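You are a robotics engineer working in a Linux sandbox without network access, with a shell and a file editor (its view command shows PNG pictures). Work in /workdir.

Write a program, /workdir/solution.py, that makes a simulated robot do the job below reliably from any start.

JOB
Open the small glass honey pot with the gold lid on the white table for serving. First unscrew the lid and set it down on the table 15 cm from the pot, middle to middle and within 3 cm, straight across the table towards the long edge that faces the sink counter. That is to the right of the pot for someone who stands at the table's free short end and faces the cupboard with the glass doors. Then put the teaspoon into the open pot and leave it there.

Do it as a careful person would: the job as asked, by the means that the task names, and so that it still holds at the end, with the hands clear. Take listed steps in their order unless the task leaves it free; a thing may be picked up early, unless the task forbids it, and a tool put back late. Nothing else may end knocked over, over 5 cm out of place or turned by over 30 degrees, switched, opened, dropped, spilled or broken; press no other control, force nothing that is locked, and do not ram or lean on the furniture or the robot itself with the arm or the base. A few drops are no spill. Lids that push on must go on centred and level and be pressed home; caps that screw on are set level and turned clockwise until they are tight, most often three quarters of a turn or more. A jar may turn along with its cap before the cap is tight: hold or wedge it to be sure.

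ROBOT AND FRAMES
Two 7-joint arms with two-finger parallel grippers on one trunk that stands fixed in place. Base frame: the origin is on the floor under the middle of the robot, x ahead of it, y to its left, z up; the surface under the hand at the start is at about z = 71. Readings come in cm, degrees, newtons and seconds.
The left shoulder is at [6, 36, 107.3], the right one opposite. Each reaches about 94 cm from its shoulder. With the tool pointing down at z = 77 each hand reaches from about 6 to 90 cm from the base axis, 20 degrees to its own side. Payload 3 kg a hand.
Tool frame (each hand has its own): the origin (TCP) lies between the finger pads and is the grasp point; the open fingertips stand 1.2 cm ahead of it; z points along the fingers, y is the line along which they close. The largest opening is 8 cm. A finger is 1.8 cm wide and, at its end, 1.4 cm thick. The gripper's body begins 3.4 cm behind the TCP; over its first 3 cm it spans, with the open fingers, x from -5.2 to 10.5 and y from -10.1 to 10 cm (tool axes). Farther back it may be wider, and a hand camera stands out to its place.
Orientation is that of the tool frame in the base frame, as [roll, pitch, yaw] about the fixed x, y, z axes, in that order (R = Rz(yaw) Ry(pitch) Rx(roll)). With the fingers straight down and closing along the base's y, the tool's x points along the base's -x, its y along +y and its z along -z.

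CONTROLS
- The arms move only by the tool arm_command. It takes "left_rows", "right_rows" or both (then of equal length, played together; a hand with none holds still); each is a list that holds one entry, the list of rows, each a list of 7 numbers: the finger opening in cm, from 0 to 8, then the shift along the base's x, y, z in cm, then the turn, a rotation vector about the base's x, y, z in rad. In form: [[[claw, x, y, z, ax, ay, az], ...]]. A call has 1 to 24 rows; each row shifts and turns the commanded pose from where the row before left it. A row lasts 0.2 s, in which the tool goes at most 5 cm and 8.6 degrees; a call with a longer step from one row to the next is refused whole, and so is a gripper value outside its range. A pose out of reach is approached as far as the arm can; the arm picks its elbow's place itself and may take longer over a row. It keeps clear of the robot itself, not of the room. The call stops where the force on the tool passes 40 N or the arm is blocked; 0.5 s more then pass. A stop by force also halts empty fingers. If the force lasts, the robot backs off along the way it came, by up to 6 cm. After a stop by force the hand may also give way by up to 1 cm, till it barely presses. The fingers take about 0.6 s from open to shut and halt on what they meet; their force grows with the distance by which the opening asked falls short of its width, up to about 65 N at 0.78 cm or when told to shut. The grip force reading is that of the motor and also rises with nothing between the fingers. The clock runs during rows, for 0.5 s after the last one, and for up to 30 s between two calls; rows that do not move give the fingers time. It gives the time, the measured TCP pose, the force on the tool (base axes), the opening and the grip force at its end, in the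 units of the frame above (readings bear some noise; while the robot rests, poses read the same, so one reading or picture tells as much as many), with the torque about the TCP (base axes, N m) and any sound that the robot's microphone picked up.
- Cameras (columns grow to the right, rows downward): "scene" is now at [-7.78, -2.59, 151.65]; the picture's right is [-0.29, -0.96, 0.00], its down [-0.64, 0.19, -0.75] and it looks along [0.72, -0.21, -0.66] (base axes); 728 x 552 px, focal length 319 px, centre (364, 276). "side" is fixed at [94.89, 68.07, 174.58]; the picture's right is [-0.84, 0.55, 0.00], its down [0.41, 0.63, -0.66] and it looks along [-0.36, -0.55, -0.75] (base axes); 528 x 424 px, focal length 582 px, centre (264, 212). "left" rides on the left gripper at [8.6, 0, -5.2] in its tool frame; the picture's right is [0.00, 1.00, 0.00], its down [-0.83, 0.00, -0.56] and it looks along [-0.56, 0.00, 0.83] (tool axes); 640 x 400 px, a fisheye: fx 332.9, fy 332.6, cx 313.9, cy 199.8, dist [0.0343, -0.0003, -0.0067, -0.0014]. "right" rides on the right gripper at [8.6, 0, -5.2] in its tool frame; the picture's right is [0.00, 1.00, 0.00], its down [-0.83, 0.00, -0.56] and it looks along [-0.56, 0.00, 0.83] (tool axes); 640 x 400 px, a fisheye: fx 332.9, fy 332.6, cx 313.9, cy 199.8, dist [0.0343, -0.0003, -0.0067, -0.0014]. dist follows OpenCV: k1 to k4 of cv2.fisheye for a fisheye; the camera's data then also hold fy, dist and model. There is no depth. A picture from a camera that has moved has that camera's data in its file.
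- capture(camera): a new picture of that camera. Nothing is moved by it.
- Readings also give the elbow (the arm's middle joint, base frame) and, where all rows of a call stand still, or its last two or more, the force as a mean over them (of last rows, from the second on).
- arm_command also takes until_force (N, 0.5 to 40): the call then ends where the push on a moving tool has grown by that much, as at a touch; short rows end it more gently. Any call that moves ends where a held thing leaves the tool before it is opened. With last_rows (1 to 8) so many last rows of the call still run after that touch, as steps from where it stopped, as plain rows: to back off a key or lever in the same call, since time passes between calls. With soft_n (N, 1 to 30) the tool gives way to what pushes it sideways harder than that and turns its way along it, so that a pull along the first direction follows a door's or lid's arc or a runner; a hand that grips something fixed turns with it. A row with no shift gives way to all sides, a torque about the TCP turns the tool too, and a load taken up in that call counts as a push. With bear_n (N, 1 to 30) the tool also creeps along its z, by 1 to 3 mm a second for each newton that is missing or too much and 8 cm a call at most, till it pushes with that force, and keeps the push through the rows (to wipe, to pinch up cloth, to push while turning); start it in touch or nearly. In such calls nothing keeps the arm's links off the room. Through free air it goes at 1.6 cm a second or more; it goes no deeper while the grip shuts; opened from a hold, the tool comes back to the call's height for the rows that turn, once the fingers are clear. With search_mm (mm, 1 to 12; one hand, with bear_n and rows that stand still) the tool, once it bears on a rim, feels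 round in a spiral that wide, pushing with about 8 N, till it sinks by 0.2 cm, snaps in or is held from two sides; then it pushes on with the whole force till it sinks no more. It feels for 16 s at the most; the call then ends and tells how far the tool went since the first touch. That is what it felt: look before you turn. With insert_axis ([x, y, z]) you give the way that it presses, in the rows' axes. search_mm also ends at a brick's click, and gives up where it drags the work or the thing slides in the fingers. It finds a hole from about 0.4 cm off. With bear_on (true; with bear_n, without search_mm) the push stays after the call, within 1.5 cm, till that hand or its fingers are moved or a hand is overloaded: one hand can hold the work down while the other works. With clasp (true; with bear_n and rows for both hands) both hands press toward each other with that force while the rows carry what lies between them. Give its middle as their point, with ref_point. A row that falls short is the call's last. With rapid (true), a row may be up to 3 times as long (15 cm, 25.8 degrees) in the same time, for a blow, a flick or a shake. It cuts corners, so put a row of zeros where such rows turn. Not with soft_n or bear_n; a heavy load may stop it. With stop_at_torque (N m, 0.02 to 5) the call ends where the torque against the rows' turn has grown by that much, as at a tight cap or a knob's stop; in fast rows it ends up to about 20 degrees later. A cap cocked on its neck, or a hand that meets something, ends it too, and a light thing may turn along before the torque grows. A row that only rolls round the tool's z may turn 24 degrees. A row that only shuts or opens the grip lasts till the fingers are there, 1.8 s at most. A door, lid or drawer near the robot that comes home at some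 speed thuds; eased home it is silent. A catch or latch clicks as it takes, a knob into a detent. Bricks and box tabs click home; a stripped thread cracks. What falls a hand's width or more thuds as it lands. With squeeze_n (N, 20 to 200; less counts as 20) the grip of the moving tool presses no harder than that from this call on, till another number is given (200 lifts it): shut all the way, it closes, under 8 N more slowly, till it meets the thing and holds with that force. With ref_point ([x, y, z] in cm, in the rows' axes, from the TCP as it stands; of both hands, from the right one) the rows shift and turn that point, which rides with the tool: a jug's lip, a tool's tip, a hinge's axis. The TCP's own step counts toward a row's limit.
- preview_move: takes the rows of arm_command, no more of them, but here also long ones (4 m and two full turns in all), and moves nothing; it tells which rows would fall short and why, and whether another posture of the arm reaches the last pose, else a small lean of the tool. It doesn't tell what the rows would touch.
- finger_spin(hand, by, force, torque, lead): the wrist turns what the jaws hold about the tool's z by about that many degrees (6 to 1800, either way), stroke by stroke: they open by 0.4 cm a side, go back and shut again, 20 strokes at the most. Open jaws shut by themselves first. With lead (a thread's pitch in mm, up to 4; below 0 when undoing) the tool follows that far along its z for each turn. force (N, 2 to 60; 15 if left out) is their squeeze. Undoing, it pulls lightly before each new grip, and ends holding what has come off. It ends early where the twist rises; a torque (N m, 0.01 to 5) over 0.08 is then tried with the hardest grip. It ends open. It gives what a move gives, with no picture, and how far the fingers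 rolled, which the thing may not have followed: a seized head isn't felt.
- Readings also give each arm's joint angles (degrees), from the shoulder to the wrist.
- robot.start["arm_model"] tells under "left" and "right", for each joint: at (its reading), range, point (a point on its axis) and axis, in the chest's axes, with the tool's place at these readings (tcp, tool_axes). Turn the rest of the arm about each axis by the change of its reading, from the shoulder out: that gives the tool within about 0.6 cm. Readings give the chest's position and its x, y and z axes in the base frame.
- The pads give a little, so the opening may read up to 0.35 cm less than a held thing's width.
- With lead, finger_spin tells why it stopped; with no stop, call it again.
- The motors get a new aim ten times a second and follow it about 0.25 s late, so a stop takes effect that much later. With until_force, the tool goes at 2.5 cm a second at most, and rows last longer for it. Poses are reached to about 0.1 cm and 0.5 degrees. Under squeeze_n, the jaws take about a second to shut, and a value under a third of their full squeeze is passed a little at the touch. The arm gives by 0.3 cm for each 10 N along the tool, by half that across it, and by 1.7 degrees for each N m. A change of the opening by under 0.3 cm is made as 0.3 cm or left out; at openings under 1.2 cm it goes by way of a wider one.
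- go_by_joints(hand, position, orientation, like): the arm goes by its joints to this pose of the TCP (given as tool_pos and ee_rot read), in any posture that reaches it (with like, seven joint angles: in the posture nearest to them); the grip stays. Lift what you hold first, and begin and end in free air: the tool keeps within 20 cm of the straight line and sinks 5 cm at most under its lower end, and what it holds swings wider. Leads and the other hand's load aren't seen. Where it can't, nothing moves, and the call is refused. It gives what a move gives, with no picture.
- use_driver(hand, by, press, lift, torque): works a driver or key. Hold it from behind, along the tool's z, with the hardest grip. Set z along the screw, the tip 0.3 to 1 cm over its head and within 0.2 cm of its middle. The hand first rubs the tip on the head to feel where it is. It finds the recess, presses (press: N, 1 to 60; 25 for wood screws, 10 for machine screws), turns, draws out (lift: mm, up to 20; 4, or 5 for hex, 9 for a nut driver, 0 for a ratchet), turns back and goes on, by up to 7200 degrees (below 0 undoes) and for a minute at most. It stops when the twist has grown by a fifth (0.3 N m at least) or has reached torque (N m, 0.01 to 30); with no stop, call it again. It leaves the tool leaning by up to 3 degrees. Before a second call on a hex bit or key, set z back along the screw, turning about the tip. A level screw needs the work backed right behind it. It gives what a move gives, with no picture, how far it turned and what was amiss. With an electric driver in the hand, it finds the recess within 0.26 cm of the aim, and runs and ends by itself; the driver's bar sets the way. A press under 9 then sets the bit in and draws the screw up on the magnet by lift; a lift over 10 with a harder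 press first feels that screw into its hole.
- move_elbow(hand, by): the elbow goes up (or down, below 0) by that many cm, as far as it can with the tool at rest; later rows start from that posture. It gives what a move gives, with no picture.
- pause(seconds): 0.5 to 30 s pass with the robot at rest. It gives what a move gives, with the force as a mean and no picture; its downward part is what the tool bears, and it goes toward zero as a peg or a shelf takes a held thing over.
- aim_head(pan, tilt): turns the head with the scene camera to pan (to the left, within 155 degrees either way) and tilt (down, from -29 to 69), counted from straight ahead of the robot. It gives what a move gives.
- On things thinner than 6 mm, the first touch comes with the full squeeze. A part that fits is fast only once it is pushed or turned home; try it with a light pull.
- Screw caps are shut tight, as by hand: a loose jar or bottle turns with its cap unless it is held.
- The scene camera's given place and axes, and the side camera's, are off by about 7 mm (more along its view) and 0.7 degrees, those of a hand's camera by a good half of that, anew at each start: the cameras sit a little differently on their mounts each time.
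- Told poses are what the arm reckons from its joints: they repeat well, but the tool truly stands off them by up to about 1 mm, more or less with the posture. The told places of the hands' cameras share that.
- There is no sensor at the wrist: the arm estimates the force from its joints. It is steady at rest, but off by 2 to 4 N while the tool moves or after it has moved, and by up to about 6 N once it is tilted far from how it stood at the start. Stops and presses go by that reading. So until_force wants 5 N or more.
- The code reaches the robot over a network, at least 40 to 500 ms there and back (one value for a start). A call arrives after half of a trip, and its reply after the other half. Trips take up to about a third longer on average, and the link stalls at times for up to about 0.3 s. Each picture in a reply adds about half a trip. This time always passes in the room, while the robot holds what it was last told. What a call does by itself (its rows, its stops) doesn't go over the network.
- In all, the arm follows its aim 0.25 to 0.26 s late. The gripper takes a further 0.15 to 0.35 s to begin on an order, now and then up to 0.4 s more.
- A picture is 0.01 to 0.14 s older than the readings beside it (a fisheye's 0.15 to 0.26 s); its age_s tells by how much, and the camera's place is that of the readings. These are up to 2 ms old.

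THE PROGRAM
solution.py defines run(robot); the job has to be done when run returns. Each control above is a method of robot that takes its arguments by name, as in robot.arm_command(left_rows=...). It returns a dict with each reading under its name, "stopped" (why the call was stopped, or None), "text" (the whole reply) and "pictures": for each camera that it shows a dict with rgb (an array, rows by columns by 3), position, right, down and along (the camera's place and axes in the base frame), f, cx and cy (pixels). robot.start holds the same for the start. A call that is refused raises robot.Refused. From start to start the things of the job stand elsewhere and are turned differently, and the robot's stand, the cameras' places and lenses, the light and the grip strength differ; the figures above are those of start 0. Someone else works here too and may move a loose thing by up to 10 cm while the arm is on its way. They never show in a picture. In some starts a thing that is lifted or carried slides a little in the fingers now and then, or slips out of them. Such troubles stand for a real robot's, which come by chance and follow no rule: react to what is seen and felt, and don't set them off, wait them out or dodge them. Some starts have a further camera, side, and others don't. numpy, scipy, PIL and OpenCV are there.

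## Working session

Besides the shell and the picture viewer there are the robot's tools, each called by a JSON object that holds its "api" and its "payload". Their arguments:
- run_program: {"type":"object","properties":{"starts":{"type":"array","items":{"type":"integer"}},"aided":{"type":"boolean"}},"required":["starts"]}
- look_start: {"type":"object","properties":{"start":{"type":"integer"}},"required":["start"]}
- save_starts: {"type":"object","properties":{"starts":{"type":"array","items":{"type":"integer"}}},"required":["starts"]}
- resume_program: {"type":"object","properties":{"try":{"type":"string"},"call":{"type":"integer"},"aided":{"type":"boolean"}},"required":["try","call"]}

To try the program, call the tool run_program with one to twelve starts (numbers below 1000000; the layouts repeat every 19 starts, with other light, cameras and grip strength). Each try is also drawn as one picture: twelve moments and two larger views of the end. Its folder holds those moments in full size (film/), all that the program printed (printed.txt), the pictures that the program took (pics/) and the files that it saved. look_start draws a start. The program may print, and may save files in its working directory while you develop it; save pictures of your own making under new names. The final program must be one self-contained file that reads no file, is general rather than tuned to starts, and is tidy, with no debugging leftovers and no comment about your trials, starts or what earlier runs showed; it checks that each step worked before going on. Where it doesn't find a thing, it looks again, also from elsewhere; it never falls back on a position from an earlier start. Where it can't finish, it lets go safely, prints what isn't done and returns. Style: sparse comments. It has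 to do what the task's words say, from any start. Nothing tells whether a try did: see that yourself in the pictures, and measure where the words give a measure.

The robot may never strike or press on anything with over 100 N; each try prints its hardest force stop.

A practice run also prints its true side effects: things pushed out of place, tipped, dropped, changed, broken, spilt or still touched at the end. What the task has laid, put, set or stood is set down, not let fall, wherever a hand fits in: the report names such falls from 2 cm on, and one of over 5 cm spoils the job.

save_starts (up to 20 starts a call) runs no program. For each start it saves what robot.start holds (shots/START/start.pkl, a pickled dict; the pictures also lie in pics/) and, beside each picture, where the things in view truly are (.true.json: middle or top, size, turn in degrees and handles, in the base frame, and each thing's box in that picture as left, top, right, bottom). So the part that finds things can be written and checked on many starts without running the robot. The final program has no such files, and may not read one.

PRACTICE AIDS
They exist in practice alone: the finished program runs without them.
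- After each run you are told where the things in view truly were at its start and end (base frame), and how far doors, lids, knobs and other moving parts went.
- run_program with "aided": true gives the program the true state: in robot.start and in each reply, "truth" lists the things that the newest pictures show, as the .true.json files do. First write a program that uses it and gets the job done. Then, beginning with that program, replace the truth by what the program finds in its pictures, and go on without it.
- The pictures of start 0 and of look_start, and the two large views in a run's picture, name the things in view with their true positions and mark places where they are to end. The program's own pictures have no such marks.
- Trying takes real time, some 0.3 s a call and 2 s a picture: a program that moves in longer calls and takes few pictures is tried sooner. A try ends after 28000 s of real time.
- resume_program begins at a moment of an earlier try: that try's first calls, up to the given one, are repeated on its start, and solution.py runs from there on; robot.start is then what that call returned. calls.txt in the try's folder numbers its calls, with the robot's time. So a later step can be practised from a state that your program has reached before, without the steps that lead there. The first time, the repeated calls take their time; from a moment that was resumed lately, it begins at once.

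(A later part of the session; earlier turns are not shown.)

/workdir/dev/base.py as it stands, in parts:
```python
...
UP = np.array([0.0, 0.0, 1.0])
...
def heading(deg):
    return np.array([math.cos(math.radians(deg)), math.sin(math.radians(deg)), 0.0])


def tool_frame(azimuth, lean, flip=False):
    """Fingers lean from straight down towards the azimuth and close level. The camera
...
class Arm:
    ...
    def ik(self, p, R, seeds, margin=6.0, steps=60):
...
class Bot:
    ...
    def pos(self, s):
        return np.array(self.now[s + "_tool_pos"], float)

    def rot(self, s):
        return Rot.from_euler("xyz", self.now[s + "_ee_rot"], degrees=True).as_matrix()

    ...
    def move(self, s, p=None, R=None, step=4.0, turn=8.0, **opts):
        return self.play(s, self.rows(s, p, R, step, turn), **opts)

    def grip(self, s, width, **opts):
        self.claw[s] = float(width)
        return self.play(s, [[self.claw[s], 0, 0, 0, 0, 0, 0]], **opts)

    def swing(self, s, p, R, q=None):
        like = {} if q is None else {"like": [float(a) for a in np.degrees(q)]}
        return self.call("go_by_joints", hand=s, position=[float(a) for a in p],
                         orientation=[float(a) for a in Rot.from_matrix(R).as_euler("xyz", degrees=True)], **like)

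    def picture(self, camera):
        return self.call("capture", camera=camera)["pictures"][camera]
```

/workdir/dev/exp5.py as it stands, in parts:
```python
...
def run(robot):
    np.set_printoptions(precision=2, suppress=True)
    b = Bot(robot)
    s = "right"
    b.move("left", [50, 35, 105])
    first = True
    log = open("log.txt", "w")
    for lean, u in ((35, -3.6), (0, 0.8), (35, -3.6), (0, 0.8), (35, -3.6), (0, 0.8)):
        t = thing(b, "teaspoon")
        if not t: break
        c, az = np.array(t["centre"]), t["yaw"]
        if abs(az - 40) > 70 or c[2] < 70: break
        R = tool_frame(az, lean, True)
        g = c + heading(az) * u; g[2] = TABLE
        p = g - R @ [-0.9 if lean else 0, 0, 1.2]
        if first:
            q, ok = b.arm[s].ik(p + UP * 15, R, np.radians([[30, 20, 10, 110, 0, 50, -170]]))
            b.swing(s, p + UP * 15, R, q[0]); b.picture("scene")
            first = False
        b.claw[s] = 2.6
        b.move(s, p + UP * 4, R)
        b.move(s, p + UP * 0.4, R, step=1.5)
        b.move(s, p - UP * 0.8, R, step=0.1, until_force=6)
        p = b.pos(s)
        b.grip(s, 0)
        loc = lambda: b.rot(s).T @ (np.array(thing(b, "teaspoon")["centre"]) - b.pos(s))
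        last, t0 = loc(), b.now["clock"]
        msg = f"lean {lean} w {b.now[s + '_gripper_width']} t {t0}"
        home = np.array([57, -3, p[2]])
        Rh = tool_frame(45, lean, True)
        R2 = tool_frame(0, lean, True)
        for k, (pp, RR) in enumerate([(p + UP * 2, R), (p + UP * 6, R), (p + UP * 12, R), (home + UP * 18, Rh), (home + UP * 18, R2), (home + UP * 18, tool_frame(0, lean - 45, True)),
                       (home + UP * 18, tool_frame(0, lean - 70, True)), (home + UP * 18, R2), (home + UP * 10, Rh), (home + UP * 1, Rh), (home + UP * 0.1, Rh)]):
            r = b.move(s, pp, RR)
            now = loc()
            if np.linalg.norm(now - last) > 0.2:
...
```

```bash
cd /workdir/dev; for f in ../runs/007_*/log.txt; do echo $f; cat $f; done
```

```text
../runs/007_start100/log.txt
lean 35 w 0.0 t 13.3 | 0 dt 1.0 d [-1.17 -0.03  1.63] w 0.0  z 74.56
lean 0 w 0.39 t 23.4 | 0 dt 1.1 d [-0.19  0.    0.54] w 0.42  z 74.22
lean 35 w 0.67 t 52.2 | 1 dt 2.0 d [-5.19  0.06  3.71] w 0.0 STOP z 78.56
lean 0 w 0.45 t 63.4
lean 35 w 0.67 t 88.5 | 4 dt 6.1 d [-0.46  0.08 -0.09] w 0.62  z 90.43 | 7 dt 12.1 d [-0.56  0.06 -0.15] w 0.59  z 90.49 | 9 dt 15.6 d [-0.28 -0.09 -0.16] w 0.59  z 73.46
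lean 0 w 0.42 t 113.9 | 0 dt 1.0 d [-0.2  -0.03  0.46] w 0.42  z 74.23
../runs/007_start24/log.txt
lean 35 w 0.66 t 13.5
lean 0 w 0.42 t 37.3 | 4 dt 6.3 d [-8.    0.01 18.03] w 0.0 STOP z 90.31
lean 35 w 0.6 t 54.0
lean 0 w 0.4 t 76.6
lean 35 w 0.66 t 100.0 | 3 dt 4.2 d [-0.47 -0.05  0.05] w 0.64  z 90.53 | 9 dt 11.8 d [-2.86 -0.28  1.47] w 0.0 STOP z 75.5
lean 0 w 0.4 t 120.9 | 7 dt 11.6 d [-0.2   0.03 -0.  ] w 0.42  z 90.34 | 8 dt 13.5 d [-7.72 -0.54  9.95] w 0.0 STOP z 82.17
../runs/007_start43/log.txt
lean 35 w 0.66 t 13.2 | 3 dt 4.3 d [-0.27 -0.02  0.01] w 0.64  z 90.62 | 5 dt 8.1 d [-0.45  0.05 -0.2 ] w 0.61  z 90.57 | 8 dt 13.8 d [-0.41  0.   -0.11] w 0.59  z 82.61 | 10 dt 16.0 d [ 0.18  0.01 -0.18] w 0.59  z 72.79
lean 0 w 0.43 t 37.9 | 3 dt 4.3 d [-0.18 -0.04  0.67] w 0.43  z 90.22 | 9 dt 14.9 d [ 0.08 -0.03  0.26] w 0.4  z 73.32
lean 35 w 0.66 t 62.4 | 0 dt 0.8 d [-0.47 -0.04  0.61] w 0.83  z 74.49 | 4 dt 5.9 d [-0.33 -0.   -0.09] w 0.64  z 90.41 | 9 dt 15.1 d [ 0.25 -0.04 -0.33] w 0.62  z 73.58 | 10 dt 15.9 d [ 0.23  0.03 -0.3 ] w 0.62  z 72.63
lean 0 w 0.43 t 86.9 | 1 dt 2.1 d [-0.21  0.06  0.78] w 0.45  z 78.28 | 2 dt 3.3 d [-7.75  2.85 11.23] w 0.0 STOP z 84.3
lean 35 w 0.74 t 101.6 | 5 dt 8.1 d [-5.45  0.72 16.06] w 0.0 STOP z 90.6
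lean 0 w 0.42 t 119.1
../runs/007_start5/log.txt
lean 35 w 0.67 t 12.2
lean 0 w 0.44 t 35.6
lean 35 w 0.67 t 59.6 | 2 dt 2.8 d [-8.75 -0.18  8.6 ] w 0.0 STOP z 84.55
lean 0 w 0.44 t 72.1 | 4 dt 5.7 d [-9.12 -2.55 17.23] w 0.0 STOP z 90.18
lean 35 w 0.59 t 87.5
lean 0 w 0.37 t 109.4 | 0 dt 0.8 d [-0.78 -0.36  1.4 ] w 0.52  z 74.13 | 1 dt 1.3 d [-0.14 -0.13  1.12] w 0.0 STOP z 74.75
../runs/007_start62/log.txt
lean 35 w 0.65 t 12.9 | 5 dt 7.7 d [-0.48 -0.01 -0.22] w 0.62  z 90.49
lean 0 w 0.43 t 36.9 | 1 dt 1.8 d [-0.25  0.05  0.9 ] w 0.62  z 78.29 | 9 dt 14.5 d [ 0.24 -0.05  0.12] w 0.4  z 73.36
lean 35 w 0.65 t 60.8 | 2 dt 3.6 d [-0.49  0.02 -0.11] w 0.62  z 84.47
lean 0 w 0.43 t 86.7
lean 35 w 0.65 t 111.5 | 0 dt 0.8 d [-0.44  0.04  0.71] w 0.68  z 74.54 | 6 dt 9.3 d [-0.26 -0.02 -0.21] w 0.65  z 90.48 | 9 dt 14.7 d [ 0.19  0.03 -0.34] w 0.65  z 73.56 | 10 dt 15.5 d [ 0.21  0.03 -0.29] w 0.65  z 72.61
lean 0 w 0.43 t 135.2 | 5 dt 9.0 d [-0.29  0.02  0.02] w 0.43  z 90.25
../runs/007_start81/log.txt
lean 35 w 0.07 t 12.0
lean 0 w 0.39 t 20.6 | 8 dt 12.6 d [-10.57  -3.09  12.73] w 0.0 STOP z 85.38
lean 35 w 0.58 t 43.2 | 1 dt 2.0 d [-3.96 -2.98  4.6 ] w 0.0 STOP z 78.6
lean 0 w 0.39 t 53.2 | 1 dt 1.7 d [-0.16  0.03  0.9 ] w 0.45  z 78.26 | 4 dt 5.9 d [-11.55   0.48  16.73] w 0.0 STOP z 90.19
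lean 35 w 0.58 t 67.8 | 8 dt 13.7 d [ -8.4  -10.49   6.38] w 0.0 STOP z 82.63
lean 0 w 0.4 t 91.3 | 5 dt 7.4 d [ 2.78 -0.02 20.94] w 0.0 STOP z 90.17
```

```bash
cd /workdir/dev && sed -i 's/for lean, u in ((35, -3.6), (0, 0.8), (35, -3.6), (0, 0.8), (35, -3.6), (0, 0.8)):/for lean, u, sq in ((35, -3.6, 200), (35, -3.6, 25), (0, 0.8, 200), (0, 0.8, 25), (35, -3.6, 25), (35, -3.6, 200)):/; s/b.grip(s, 0)$/b.grip(s, 0, squeeze_n=sq)/; s/msg = f"lean {lean} w/msg = f"lean {lean} sq {sq} g {b.now[s + \x27_gripper_force\x27]} w/' exp5.py && cat base.py cam.py see1.py exp5.py > ../solution.py
```

```text
(no output)
```

{"api": "run_program", "payload": {"starts": [4,6,16,23,25,35,119,138], "aided": true}}

```text
start 4: the program ran to its end; ended at 153 s after 88 calls; force stops 0; side effects: none; picture: runs/008_start4/film.png
truly, at the start (base frame, cm): honey jar middle [70.6, -9.4, 75.8], turned -135.0 degrees; lid middle [70.6, -9.4, 80.2], turned -135.0 degrees; teaspoon middle [69.1, 10.1, 71.7], turned 106.0 degrees; honey jar top [70.6, -9.4, 71.4], turned -135.0 degrees
truly, at the end (base frame, cm): honey jar middle [70.6, -9.4, 75.8], turned -135.0 degrees; lid middle [70.6, -9.4, 80.2], turned -135.0 degrees; teaspoon middle [59.4, -0.5, 71.7], turned 45.0 degrees; honey jar top [70.6, -9.4, 71.4], turned -135.0 degrees; plastic cup middle [88.1, -30.1, 76.0], turned -95.0 degrees; plastic cup middle [82.4, -38.6, 76.0], turned -135.0 degrees

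start 6: the program ran to its end; ended at 15 s after 10 calls; force stops 0; side effects: none; picture: runs/008_start6/film.png
truly, at the start (base frame, cm): honey jar middle [73.7, 18.3, 75.8], turned -135.0 degrees; lid middle [73.7, 18.3, 80.2], turned -135.0 degrees; teaspoon middle [73.4, -5.1, 71.7], turned -26.0 degrees; honey jar top [73.7, 18.3, 71.4], turned -135.0 degrees
truly, at the end (base frame, cm): honey jar middle [73.7, 18.3, 75.8], turned -135.0 degrees; lid middle [73.7, 18.3, 80.2], turned -135.0 degrees; teaspoon middle [74.6, 0.5, 71.7], turned -34.0 degrees; honey jar top [73.7, 18.3, 71.4], turned -135.0 degrees; plastic cup middle [100.1, -32.8, 76.0], turned -95.0 degrees; funnel middle [114.3, -3.1, 77.2], turned -45.0 degrees

start 16: the program ran to its end; ended at 150 s after 105 calls; force stops 0; side effects: none; picture: runs/008_start16/film.png
truly, at the start (base frame, cm): honey jar middle [90.4, 16.4, 75.8], turned -135.0 degrees; lid middle [90.4, 16.4, 80.2], turned -135.0 degrees; work table top [122.7, -42.8, 71.0], turned -135.0 degrees; teaspoon middle [70.4, 11.4, 71.7], turned 76.0 degrees; honey jar top [90.4, 16.4, 71.4], turned -135.0 degrees
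truly, at the end (base frame, cm): honey jar middle [90.4, 16.4, 75.8], turned -135.0 degrees; lid middle [90.4, 16.4, 80.2], turned -135.0 degrees; work table top [122.7, -42.8, 71.0], turned -135.0 degrees; teaspoon middle [59.6, -0.5, 71.7], turned 44.0 degrees; honey jar top [90.4, 16.4, 71.4], turned -135.0 degrees; plastic cup middle [92.8, -27.7, 76.0], turned -95.0 degrees; plastic cup middle [87.1, -36.2, 76.0], turned -135.0 degrees

start 23: the program ran to its end; ended at 131 s after 89 calls; force stops 0; side effects: none; picture: runs/008_start23/film.png
truly, at the start (base frame, cm): honey jar middle [70.6, -9.4, 75.8], turned -135.0 degrees; lid middle [70.6, -9.4, 80.2], turned -135.0 degrees; work table top [119.2, -46.3, 71.0], turned -135.0 degrees; teaspoon middle [69.1, 10.1, 71.7], turned 106.0 degrees; honey jar top [70.6, -9.4, 71.4], turned -135.0 degrees
truly, at the end (base frame, cm): honey jar middle [70.6, -9.4, 75.8], turned -135.0 degrees; lid middle [70.6, -9.4, 80.2], turned -135.0 degrees; work table top [119.2, -46.3, 71.0], turned -135.0 degrees; teaspoon middle [59.5, -0.5, 71.7], turned 44.0 degrees; honey jar top [70.6, -9.4, 71.4], turned -135.0 degrees; plastic cup middle [88.1, -30.1, 76.0], turned -95.0 degrees; plastic cup middle [82.5, -38.6, 76.0], turned -135.0 degrees; funnel middle [102.2, -0.4, 77.2], turned -45.0 degrees

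start 25: the program ran to its end; ended at 156 s after 97 calls; force stops 0; side effects: none; picture: runs/008_start25/film.png
truly, at the start (base frame, cm): honey jar middle [73.7, 18.3, 75.8], turned -135.0 degrees; lid middle [73.7, 18.3, 80.2], turned -135.0 degrees; teaspoon middle [73.4, -5.1, 71.7], turned -26.0 degrees; honey jar top [73.7, 18.3, 71.4], turned -135.0 degrees
truly, at the end (base frame, cm): honey jar middle [73.7, 18.3, 75.8], turned -135.0 degrees; lid middle [73.7, 18.3, 80.2], turned -135.0 degrees; teaspoon middle [59.4, -0.6, 71.7], turned 45.0 degrees; honey jar top [73.7, 18.3, 71.4], turned -135.0 degrees

start 35: the program ran to its end; ended at 186 s after 103 calls; force stops 0; side effects: none; picture: runs/008_start35/film.png
truly, at the start (base frame, cm): honey jar middle [90.4, 16.4, 75.8], turned -135.0 degrees; lid middle [90.4, 16.4, 80.2], turned -135.0 degrees; teaspoon middle [70.4, 11.4, 71.7], turned 76.0 degrees; honey jar top [90.4, 16.4, 71.4], turned -135.0 degrees
truly, at the end (base frame, cm): honey jar middle [90.4, 16.4, 75.8], turned -135.0 degrees; lid middle [90.4, 16.4, 80.2], turned -135.0 degrees; work table top [122.7, -42.8, 71.0], turned -135.0 degrees; teaspoon middle [59.4, -0.5, 71.7], turned 45.0 degrees; honey jar top [90.4, 16.4, 71.4], turned -135.0 degrees; plastic cup middle [92.8, -27.7, 76.0], turned -95.0 degrees; plastic cup middle [87.1, -36.2, 76.0], turned -135.0 degrees

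start 119: the program ran to its end; ended at 167 s after 105 calls; force stops 0; side effects: none; picture: runs/008_start119/film.png
truly, at the start (base frame, cm): honey jar middle [85.8, 0.1, 75.8], turned -135.0 degrees; lid middle [85.8, 0.1, 80.2], turned -135.0 degrees; teaspoon middle [56.3, 9.2, 71.7], turned 48.0 degrees; honey jar top [85.8, 0.1, 71.4], turned -135.0 degrees; plastic cup middle [85.6, -34.7, 76.0], turned -135.0 degrees; plastic cup middle [91.3, -26.2, 76.0], turned -95.0 degrees
truly, at the end (base frame, cm): honey jar middle [85.8, 0.1, 75.8], turned -135.0 degrees; lid middle [85.8, 0.1, 80.2], turned -135.0 degrees; teaspoon middle [59.5, -0.5, 71.7], turned 45.0 degrees; honey jar top [85.8, 0.1, 71.4], turned -135.0 degrees; plastic cup middle [91.3, -26.2, 76.0], turned -95.0 degrees; plastic cup middle [85.6, -34.7, 76.0], turned -135.0 degrees

start 138: the program ran to its end; ended at 141 s after 90 calls; force stops 0; side effects: none; picture: runs/008_start138/film.png
truly, at the start (base frame, cm): honey jar middle [85.8, 0.1, 75.8], turned -135.0 degrees; lid middle [85.8, 0.1, 80.2], turned -135.0 degrees; work table top [119.2, -39.2, 71.0], turned -135.0 degrees; teaspoon middle [56.3, 9.2, 71.7], turned 48.0 degrees; honey jar top [85.8, 0.1, 71.4], turned -135.0 degrees; plastic cup middle [85.6, -34.7, 76.0], turned -135.0 degrees
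truly, at the end (base frame, cm): honey jar middle [85.8, 0.1, 75.8], turned -135.0 degrees; lid middle [85.8, 0.1, 80.2], turned -135.0 degrees; work table top [119.2, -39.2, 71.0], turned -135.0 degrees; teaspoon middle [46.0, -2.4, 71.7], turned 0.0 degrees; honey jar top [85.8, 0.1, 71.4], turned -135.0 degrees
```

```bash
cd /workdir/dev; for f in ../runs/008_*/log.txt; do echo $f; cat $f; done
```

```text
../runs/008_start119/log.txt
lean 35 sq 200 g 67.7 w 0.65 t 14.5
lean 35 sq 25 g 54.1 w 0.68 t 42.0
lean 0 sq 200 g 68.5 w 0.44 t 67.9
lean 0 sq 25 g 28.4 w 0.48 t 94.5
lean 35 sq 25 g 52.5 w 0.68 t 121.6
lean 35 sq 200 g 67.7 w 0.65 t 148.4
../runs/008_start138/log.txt
lean 35 sq 200 g 64.2 w 0.66 t 13.3 | 3 dt 4.5 d [-0.37 -0.01 -0.05] w 0.64  z 90.59 | 10 dt 16.4 d [ 0.14 -0.06 -0.14] w 0.64  z 72.67
lean 35 sq 25 g 52.3 w 0.68 t 38.5
lean 0 sq 200 g 63.9 w 0.4 t 64.1 | 1 dt 2.0 d [-0.14  0.06  0.86] w 0.6  z 78.34 | 9 dt 15.5 d [-0.15 -0.06  0.13] w 0.4  z 73.39
lean 0 sq 25 g 28.4 w 0.48 t 90.3 | 8 dt 14.3 d [-8.12 -1.52 10.67] w 0.0 STOP z 82.9
lean 35 sq 25 g 53.3 w 0.68 t 114.8 | 6 dt 10.5 d [ 0.42 -0.27 17.61] w 0.0 STOP z 90.58
lean 35 sq 200 g 64.4 w 0.6 t 136.1 | 1 dt 2.1 d [-4.91 -0.39  3.99] w 0.0 STOP z 78.62
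../runs/008_start16/log.txt
lean 35 sq 200 g 63.7 w 0.67 t 13.2
lean 35 sq 25 g 51.1 w 0.67 t 39.7
lean 0 sq 200 g 64.0 w 0.44 t 62.9
lean 0 sq 25 g 27.5 w 0.48 t 88.1
lean 35 sq 25 g 27.2 w 0.7 t 114.5
lean 35 sq 200 g 64.1 w 0.67 t 135.1
../runs/008_start23/log.txt
lean 35 sq 200 g 64.8 w 0.65 t 10.8
lean 35 sq 25 g 53.1 w 0.67 t 35.2
lean 0 sq 200 g 49.9 w 0.0 t 68.4
lean 0 sq 25 g 29.8 w 0.0 t 87.8
lean 35 sq 25 g 54.5 w 0.67 t 97.8
lean 35 sq 200 g 65.4 w 0.65 t 117.5
../runs/008_start25/log.txt
lean 35 sq 200 g 68.1 w 0.67 t 11.6
lean 35 sq 25 g 49.0 w 0.67 t 42.9 | 5 dt 8.4 d [-0.26 -0.01 -0.02] w 0.67  z 90.53
lean 0 sq 200 g 68.9 w 0.44 t 68.8
lean 0 sq 25 g 28.5 w 0.48 t 96.3 | 8 dt 14.6 d [-9.27  0.02 10.01] w 0.11 STOP z 82.24 | 9 dt 15.9 d [ 0.06  0.01 -9.08] w 0.0  z 73.16
lean 35 sq 25 g 53.5 w 0.67 t 123.0 | 1 dt 2.1 d [-0.41  0.    0.01] w 0.67  z 78.5 | 3 dt 4.5 d [-15.09  -0.05   8.28] w 0.0 STOP z 88.14
lean 35 sq 200 g 67.7 w 0.67 t 136.7 | 9 dt 16.1 d [-0.21  0.06 -0.13] w 0.63  z 73.51
../runs/008_start35/log.txt
lean 35 sq 200 g 68.5 w 0.65 t 15.6 | 2 dt 3.8 d [-0.42 -0.02 -0.21] w 0.62  z 84.63 | 3 dt 5.7 d [-0.47  0.05 -0.07] w 0.59  z 90.47 | 10 dt 19.4 d [ 0.19  0.03 -0.14] w 0.59  z 72.74
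lean 35 sq 25 g 52.7 w 0.68 t 46.8 | 3 dt 5.2 d [-17.42  -2.81   9.8 ] w 0.0 STOP z 90.59
lean 0 sq 200 g 67.8 w 0.38 t 86.7
lean 0 sq 25 g 28.2 w 0.51 t 115.5
lean 35 sq 25 g 53.0 w 0.68 t 139.4
lean 35 sq 200 g 67.5 w 0.65 t 166.8
../runs/008_start4/log.txt
lean 35 sq 200 g 67.9 w 0.64 t 12.9
lean 35 sq 25 g 55.4 w 0.67 t 43.1
lean 0 sq 200 g 51.2 w 0.0 t 79.8
lean 0 sq 25 g 13.1 w 0.0 t 100.4
lean 35 sq 25 g 51.9 w 0.67 t 112.1
lean 35 sq 200 g 68.0 w 0.64 t 135.9
../runs/008_start6/log.txt
lean 35 sq 200 g 51.9 w 0.0 t 11.4 | 0 dt 0.9 d [-1.13 -0.04  1.6 ] w 0.0  z 74.48
```

```bash
cd /workdir/dev && cat > exp6.py <<'E'

def thing(b, name):
    for t in b.now.get("truth", []):
        if t["name"] == name and "centre" in t:
            return t

def run(robot):
    np.set_printoptions(precision=2, suppress=True)
    b = Bot(robot)
    s = "left"
    log = open("log.txt", "w")
    b.move("right", [45, -35, 105])
    c = np.array(thing(b, "lid")["centre"]); c[2] = 0
    az = -45
    R = tool_frame(az, 86, True)
    q, ok = b.arm[s].ik(c + UP * 98 - heading(az) * 8, R, np.radians([[10, 50, 10, 80, 135, 55, 10]]))
    b.swing(s, c + UP * 98 - heading(az) * 8, R, q[0]); b.picture("scene")
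    holding = False
    for k in range(10):
        if not holding:
            t = thing(b, "honey jar")
            if t["tilt"] > 10: break
            c = np.array(t["centre"]); c[2] = 76.5
            b.claw[s] = 8
            b.move(s, c - heading(az) * 7.5, R, step=2)
            c = np.array(thing(b, "honey jar")["centre"]); c[2] = 76.5
            b.move(s, c - heading(az) * 7.5, R, step=2)
            b.move(s, c - heading(az) * 0.3, R, step=1.5)
            print("grip", b.grip(s, 0)["stopped"], b.now[s + "_gripper_width"], b.pos(s), b.now[s + "_joint angles"], file=log)
            b.move(s, b.pos(s) + UP * 0.4)
            holding = True
        goal, az = ([68, -4, 76.9], -70) if k % 2 == 0 else ([84, 0, 76.9], -45)
        R = tool_frame(az, 86, True)
        t0 = b.now["clock"]
        r = b.move(s, goal, R, step=1.6)
        t = thing(b, "honey jar")
        print(k, round(b.now["clock"] - t0, 1), r["stopped"] and r["stopped"][:70], b.pos(s), b.now[s + "_gripper_width"], b.now[s + "_contact_force"], t["centre"], t["yaw"], t["tilt"], b.rot(s).T @ (t["centre"] - b.pos(s)), file=log)
        if b.now[s + "_gripper_width"] < 6.5 or r["stopped"]:
            holding = False
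            b.grip(s, 8)
            b.move(s, b.pos(s) - b.rot(s)[:, 2] * 5)
    log.close()
E
cat base.py cam.py see1.py exp6.py > ../solution.py
```

```text
(no output)
```

{"api": "run_program", "payload": {"starts": [5,24,43,81,138], "aided": true}}

```text
start 5: the program ran to its end; ended at 41 s after 18 calls; force stops 0; side effects: honey jar is still touched; picture: runs/009_start5/film.png
truly, at the start (base frame, cm): honey jar middle [85.8, 0.1, 75.8], turned -135.0 degrees; lid middle [85.8, 0.1, 80.2], turned -135.0 degrees; work table top [119.2, -39.2, 71.0], turned -135.0 degrees; teaspoon middle [56.3, 9.2, 71.7], turned 48.0 degrees; honey jar top [85.8, 0.1, 71.4], turned -135.0 degrees
truly, at the end (base frame, cm): honey jar middle [84.2, -0.9, 75.8], turned -127.0 degrees; lid middle [84.3, -0.9, 80.3], turned -127.0 degrees; work table top [119.2, -39.2, 71.0], turned -135.0 degrees; teaspoon middle [56.3, 9.2, 71.7], turned 48.0 degrees; honey jar top [84.2, -0.9, 71.4], turned -127.0 degrees; funnel middle [105.4, 3.5, 77.2], turned -45.0 degrees; tumbler middle [105.4, -10.7, 75.6], turned -135.0 degrees; plastic cup middle [100.5, -21.3, 76.0], turned -55.0 degrees; plastic cup middle [91.3, -26.2, 76.0], turned -95.0 degrees; plastic cup middle [85.6, -34.7, 76.0], turned -135.0 degrees; measuring jug middle [122.0, -15.2, 78.2], turned -35.0 degrees; tumbler middle [113.2, -28.3, 75.6], turned -135.0 degrees

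start 24: the program ran to its end; ended at 42 s after 18 calls; force stops 0; side effects: honey jar is still touched; picture: runs/009_start24/film.png
truly, at the start (base frame, cm): honey jar middle [85.8, 0.1, 75.8], turned -135.0 degrees; lid middle [85.8, 0.1, 80.2], turned -135.0 degrees; teaspoon middle [56.3, 9.2, 71.7], turned 48.0 degrees; honey jar top [85.8, 0.1, 71.4], turned -135.0 degrees
truly, at the end (base frame, cm): honey jar middle [83.9, -0.5, 75.8], turned -131.0 degrees; lid middle [84.0, -0.5, 80.3], turned -131.0 degrees; work table top [119.2, -39.2, 71.0], turned -135.0 degrees; teaspoon middle [56.3, 9.2, 71.7], turned 48.0 degrees; honey jar top [83.9, -0.4, 71.4], turned -131.0 degrees; funnel middle [105.4, 3.5, 77.2], turned -45.0 degrees; tumbler middle [105.4, -10.7, 75.6], turned -135.0 degrees; plastic cup middle [100.5, -21.3, 76.0], turned -55.0 degrees; plastic cup middle [91.3, -26.2, 76.0], turned -95.0 degrees; plastic cup middle [85.6, -34.7, 76.0], turned -135.0 degrees; measuring jug middle [122.0, -15.2, 78.2], turned -35.0 degrees; tumbler middle [113.2, -28.3, 75.6], turned -135.0 degrees

start 43: the program ran to its end; ended at 43 s after 18 calls; force stops 0; side effects: honey jar is still touched; picture: runs/009_start43/film.png
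truly, at the start (base frame, cm): honey jar middle [85.8, 0.1, 75.8], turned -135.0 degrees; lid middle [85.8, 0.1, 80.2], turned -135.0 degrees; work table top [119.2, -39.2, 71.0], turned -135.0 degrees; teaspoon middle [56.3, 9.2, 71.7], turned 48.0 degrees; honey jar top [85.8, 0.1, 71.4], turned -135.0 degrees; plastic cup middle [85.6, -34.7, 76.0], turned -135.0 degrees
truly, at the end (base frame, cm): honey jar middle [83.8, -0.4, 75.8], turned -132.0 degrees; lid middle [83.9, -0.5, 80.3], turned -132.0 degrees; work table top [119.2, -39.2, 71.0], turned -135.0 degrees; teaspoon middle [56.3, 9.2, 71.7], turned 48.0 degrees; honey jar top [83.8, -0.4, 71.4], turned -132.0 degrees; funnel middle [105.4, 3.5, 77.2], turned -45.0 degrees; tumbler middle [105.4, -10.7, 75.6], turned -135.0 degrees; plastic cup middle [100.5, -21.3, 76.0], turned -55.0 degrees; plastic cup middle [91.3, -26.2, 76.0], turned -95.0 degrees; plastic cup middle [85.6, -34.7, 76.0], turned -135.0 degrees; measuring jug middle [122.0, -15.2, 78.2], turned -35.0 degrees; tumbler middle [113.2, -28.3, 75.6], turned -135.0 degrees

start 81: the program ran to its end; ended at 41 s after 18 calls; force stops 0; side effects: honey jar is still touched; picture: runs/009_start81/film.png
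truly, at the start (base frame, cm): honey jar middle [85.8, 0.1, 75.8], turned -135.0 degrees; lid middle [85.8, 0.1, 80.2], turned -135.0 degrees; work table top [119.2, -39.2, 71.0], turned -135.0 degrees; teaspoon middle [56.3, 9.2, 71.7], turned 48.0 degrees; honey jar top [85.8, 0.1, 71.4], turned -135.0 degrees; plastic cup middle [85.6, -34.7, 76.0], turned -135.0 degrees; plastic cup middle [91.3, -26.2, 76.0], turned -95.0 degrees
truly, at the end (base frame, cm): honey jar middle [83.9, -0.3, 75.9], turned -139.0 degrees; lid middle [84.1, -0.4, 80.4], turned -139.0 degrees; work table top [119.2, -39.2, 71.0], turned -135.0 degrees; teaspoon middle [56.3, 9.2, 71.7], turned 48.0 degrees; honey jar top [83.7, -0.2, 71.5], turned -139.0 degrees; funnel middle [105.4, 3.5, 77.2], turned -45.0 degrees; tumbler middle [105.4, -10.7, 75.6], turned -135.0 degrees; plastic cup middle [100.5, -21.3, 76.0], turned -55.0 degrees; plastic cup middle [91.3, -26.2, 76.0], turned -95.0 degrees; plastic cup middle [85.6, -34.7, 76.0], turned -135.0 degrees; measuring jug middle [122.0, -15.2, 78.2], turned -35.0 degrees; tumbler middle [113.2, -28.3, 75.6], turned -135.0 degrees

start 138: the program ran to its end; ended at 44 s after 18 calls; force stops 0; side effects: honey jar is still touched; picture: runs/009_start138/film.png
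truly, at the start (base frame, cm): honey jar middle [85.8, 0.1, 75.8], turned -135.0 degrees; lid middle [85.8, 0.1, 80.2], turned -135.0 degrees; work table top [119.2, -39.2, 71.0], turned -135.0 degrees; teaspoon middle [56.3, 9.2, 71.7], turned 48.0 degrees; honey jar top [85.8, 0.1, 71.4], turned -135.0 degrees; plastic cup middle [85.6, -34.7, 76.0], turned -135.0 degrees
truly, at the end (base frame, cm): honey jar middle [83.8, -0.5, 75.8], turned -140.0 degrees; lid middle [83.8, -0.5, 80.3], turned -140.0 degrees; work table top [119.2, -39.2, 71.0], turned -135.0 degrees; teaspoon middle [56.3, 9.2, 71.7], turned 48.0 degrees; honey jar top [83.8, -0.5, 71.4], turned -140.0 degrees; funnel middle [105.4, 3.5, 77.2], turned -45.0 degrees; tumbler middle [105.4, -10.7, 75.6], turned -135.0 degrees; plastic cup middle [100.5, -21.3, 76.0], turned -55.0 degrees; plastic cup middle [91.3, -26.2, 76.0], turned -95.0 degrees; plastic cup middle [85.6, -34.7, 76.0], turned -135.0 degrees; measuring jug middle [122.0, -15.2, 78.2], turned -35.0 degrees; tumbler middle [113.2, -28.3, 75.6], turned -135.0 degrees
```

```bash
cd /workdir/dev; for f in ../runs/009_*/log.txt; do echo $f; cat $f; done
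```

```text
../runs/009_start138/log.txt
grip None 6.92 [85.55  0.24 76.51] [16.5, 81.1, 9.4, 49.1, 136.8, 39.5, 23.7]
0 3.2 None [68.02 -3.91 76.92] 6.92 [-3.3, -1.4, -1.3] [68.1, -4.1, 76.2] -160.0 0 [-0.7  -0.01  0.26]
1 2.8 None [83.98 -0.01 76.99] 6.92 [-5.3, 0.4, -1.4] [84.2, -0.2, 76.3] -135.0 0 [-0.67 -0.02  0.33]
2 2.9 None [68.06 -3.93 76.82] 6.92 [-3.8, -0.8, -0.4] [68.2, -4.2, 76.1] -160.0 0 [-0.7  -0.04  0.35]
3 2.9 None [83.98 -0.07 76.92] 6.9 [-4.7, 0.2, -0.6] [84.2, -0.3, 75.9] -138.0 1 [-0.99  0.    0.39]
4 2.9 None [68.06 -3.89 77.07] 6.9 [-2.7, -0.8, 3.5] [68.2, -4.2, 75.8] -163.0 0 [-1.24 -0.02  0.42]
5 2.9 None [83.95 -0.21 77.09] 6.9 [-6.5, -2.5, 7.0] [84.2, -0.4, 75.8] -139.0 1 [-1.26 -0.05  0.4 ]
6 3.0 None [68.36 -3.79 77.06] 6.9 [1.0, -1.7, 10.7] [68.5, -4.1, 75.8] -163.0 0 [-1.23 -0.02  0.42]
7 2.8 None [83.69 -0.32 77.05] 6.9 [-10.5, -2.7, 11.5] [83.9, -0.5, 75.8] -140.0 0 [-1.23 -0.03  0.36]
8 3.0 None [68.35 -3.73 77.06] 6.9 [2.8, 0.1, 14.3] [68.5, -4.0, 75.8] -163.0 0 [-1.24 -0.04  0.39]
9 2.9 None [83.53 -0.31 77.05] 6.9 [-11.8, -2.9, 15.5] [83.8, -0.5, 75.8] -140.0 0 [-1.23 -0.06  0.41]
../runs/009_start24/log.txt
grip None 6.92 [85.58  0.28 76.54] [16.2, 81.3, 10.1, 48.9, 136.2, 39.4, 23.6]
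0 2.9 None [68.04 -4.09 76.88] 6.9 [1.7, 1.5, -1.5] [68.2, -4.4, 75.9] -157.0 1 [-0.95 -0.04  0.41]
1 2.8 None [84.    0.02 76.94] 6.9 [2.6, -0.4, -0.2] [84.2, -0.2, 75.9] -132.0 1 [-1.02  0.01  0.37]
2 3.0 None [68.05 -4.08 76.91] 6.9 [3.1, -0.6, -2.7] [68.2, -4.4, 75.9] -157.0 1 [-0.98 -0.03  0.42]
3 2.8 None [83.98 -0.01 76.93] 6.9 [0.2, -1.8, -0.1] [84.2, -0.2, 75.8] -131.0 1 [-1.11 -0.02  0.36]
4 2.8 None [68.08 -3.92 76.95] 6.9 [2.8, -0.2, 2.3] [68.2, -4.2, 75.8] -156.0 1 [-1.13 -0.02  0.39]
5 2.7 None [83.96  0.04 76.94] 6.9 [-0.9, -0.5, 2.9] [84.2, -0.2, 75.8] -131.0 1 [-1.11  0.    0.42]
6 2.9 None [68.13 -4.09 76.97] 6.9 [4.5, -1.7, 2.3] [68.3, -4.4, 75.8] -156.0 1 [-1.14 -0.05  0.43]
7 2.8 None [83.8  -0.05 76.96] 6.9 [1.0, -1.8, 5.0] [84.0, -0.3, 75.8] -131.0 1 [-1.14  0.03  0.4 ]
8 2.8 None [68.25 -3.88 76.97] 6.9 [5.1, 1.9, 5.8] [68.4, -4.2, 75.8] -156.0 1 [-1.14 -0.02  0.43]
9 2.8 None [83.71 -0.28 76.94] 6.9 [-2.9, -2.6, 7.6] [83.9, -0.5, 75.8] -131.0 1 [-1.12  0.01  0.37]
../runs/009_start43/log.txt
grip None 6.91 [85.55  0.31 76.55] [16.6, 80.8, 9.2, 49.3, 136.7, 39.4, 24.2]
0 3.1 None [68.04 -3.96 77.  ] 6.91 [-1.6, -0.8, -4.2] [68.1, -4.2, 76.2] -160.0 1 [-0.78  0.03  0.3 ]
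1 2.8 None [83.93 -0.03 76.88] 6.91 [-1.4, -1.6, -6.5] [84.1, -0.3, 76.1] -135.0 0 [-0.76  0.07  0.37]
2 2.8 None [68.05 -3.97 76.88] 6.91 [0.3, -1.2, -3.8] [68.2, -4.3, 76.1] -160.0 1 [-0.75 -0.02  0.41]
3 2.9 None [84.01  0.02 76.97] 6.91 [-3.0, -0.6, -1.1] [84.2, -0.2, 75.8] -131.0 1 [-1.15  0.02  0.36]
4 2.9 None [68.04 -4.08 76.98] 6.91 [2.1, 1.9, 1.7] [68.1, -4.4, 75.8] -156.0 1 [-1.16  0.05  0.4 ]
5 2.8 None [83.81 -0.16 76.96] 6.91 [-6.9, -3.5, 3.2] [84.0, -0.4, 75.8] -132.0 1 [-1.14  0.03  0.38]
6 2.8 None [68.23 -3.88 76.97] 6.91 [3.2, -1.2, 6.6] [68.4, -4.2, 75.8] -155.0 1 [-1.14 -0.04  0.44]
7 2.9 None [83.67 -0.23 76.98] 6.91 [-6.8, -2.0, 7.3] [83.9, -0.5, 75.8] -132.0 1 [-1.15  0.02  0.43]
8 2.8 None [68.46 -3.78 76.95] 6.91 [3.4, 0.1, 10.0] [68.6, -4.1, 75.8] -155.0 1 [-1.12 -0.01  0.42]
9 2.7 None [83.62 -0.21 76.96] 6.91 [-5.8, -3.2, 9.1] [83.8, -0.4, 75.8] -132.0 1 [-1.14 -0.    0.34]
../runs/009_start5/log.txt
grip None 6.92 [85.58  0.37 76.51] [16.6, 80.9, 9.1, 49.4, 137.3, 39.6, 23.4]
0 2.9 None [68.09 -3.97 76.95] 6.81 [2.8, 3.7, 4.0] [68.4, -4.8, 75.8] -151.0 0 [-1.09 -0.    0.96]
1 2.8 None [84.01  0.06 76.94] 6.81 [1.1, 3.4, 3.2] [84.6, -0.6, 75.8] -126.0 0 [-1.08  0.05  0.96]
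2 2.9 None [67.96 -4.02 76.97] 6.81 [2.8, 2.7, 4.8] [68.2, -4.9, 75.8] -151.0 0 [-1.11  0.07  0.99]
3 2.7 None [83.99 -0.02 76.97] 6.81 [-1.7, 2.5, 7.4] [84.6, -0.7, 75.8] -126.0 0 [-1.1   0.04  0.99]
4 2.8 None [68.28 -3.89 76.97] 6.81 [4.2, 1.5, 8.3] [68.6, -4.7, 75.8] -151.0 0 [-1.11 -0.01  0.95]
5 2.7 None [83.78 -0.21 76.95] 6.81 [-3.0, 1.3, 11.6] [84.4, -0.9, 75.8] -127.0 0 [-1.08  0.03  1.  ]
6 2.8 None [68.38 -3.76 76.95] 6.81 [5.3, 3.0, 10.5] [68.7, -4.6, 75.8] -150.0 0 [-1.08  0.    0.98]
7 2.8 None [83.71 -0.2  76.95] 6.81 [-2.4, 2.8, 10.6] [84.3, -0.9, 75.8] -127.0 0 [-1.09  0.06  0.99]
8 2.7 None [68.22 -3.89 76.94] 6.81 [5.5, 0.9, 10.6] [68.5, -4.7, 75.8] -150.0 0 [-1.08  0.03  0.93]
9 2.9 None [83.66 -0.2  76.97] 6.81 [-4.0, 0.8, 10.1] [84.2, -0.9, 75.8] -127.0 0 [-1.1   0.1   0.96]
../runs/009_start81/log.txt
grip None 6.91 [85.52  0.31 76.48] [17.2, 80.8, 8.1, 49.5, 138.1, 39.7, 23.7]
0 3.0 None [68.08 -3.99 77.08] 6.91 [-1.6, 1.6, -0.3] [68.1, -4.3, 76.1] -164.0 3 [-0.96  0.08  0.37]
1 2.7 None [84.04 -0.07 76.91] 6.91 [-2.9, 1.2, 3.8] [84.2, -0.3, 75.9] -138.0 3 [-0.99  0.05  0.34]
2 2.8 None [68.02 -4.   76.91] 6.91 [0.9, 1.2, 6.0] [68.1, -4.3, 75.9] -163.0 3 [-0.99  0.04  0.37]
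3 2.7 None [83.81 -0.03 76.94] 6.91 [-4.7, -0.9, 6.4] [84.0, -0.3, 75.9] -139.0 3 [-1.01  0.05  0.4 ]
4 2.8 None [68.16 -3.96 76.94] 6.91 [1.7, 0.1, 5.0] [68.2, -4.2, 75.9] -163.0 3 [-1.02  0.05  0.31]
5 2.7 None [83.87 -0.08 76.97] 6.91 [-4.9, 0.7, 5.8] [84.0, -0.3, 75.9] -139.0 3 [-1.05  0.06  0.33]
6 2.8 None [68.29 -3.88 76.88] 6.91 [2.4, 2.2, 6.0] [68.4, -4.2, 75.9] -163.0 2 [-0.96  0.02  0.4 ]
7 2.7 None [83.68 -0.23 76.95] 6.91 [-6.0, 0.8, 7.7] [83.9, -0.5, 75.9] -140.0 3 [-1.02  0.03  0.42]
8 2.8 None [68.23 -3.85 76.91] 6.91 [1.9, 0.7, 7.6] [68.3, -4.1, 75.9] -163.0 3 [-0.99  0.03  0.33]
9 2.7 None [83.7  -0.07 76.96] 6.91 [-6.7, 1.2, 6.5] [83.9, -0.3, 75.9] -139.0 3 [-1.04  0.01  0.38]
```

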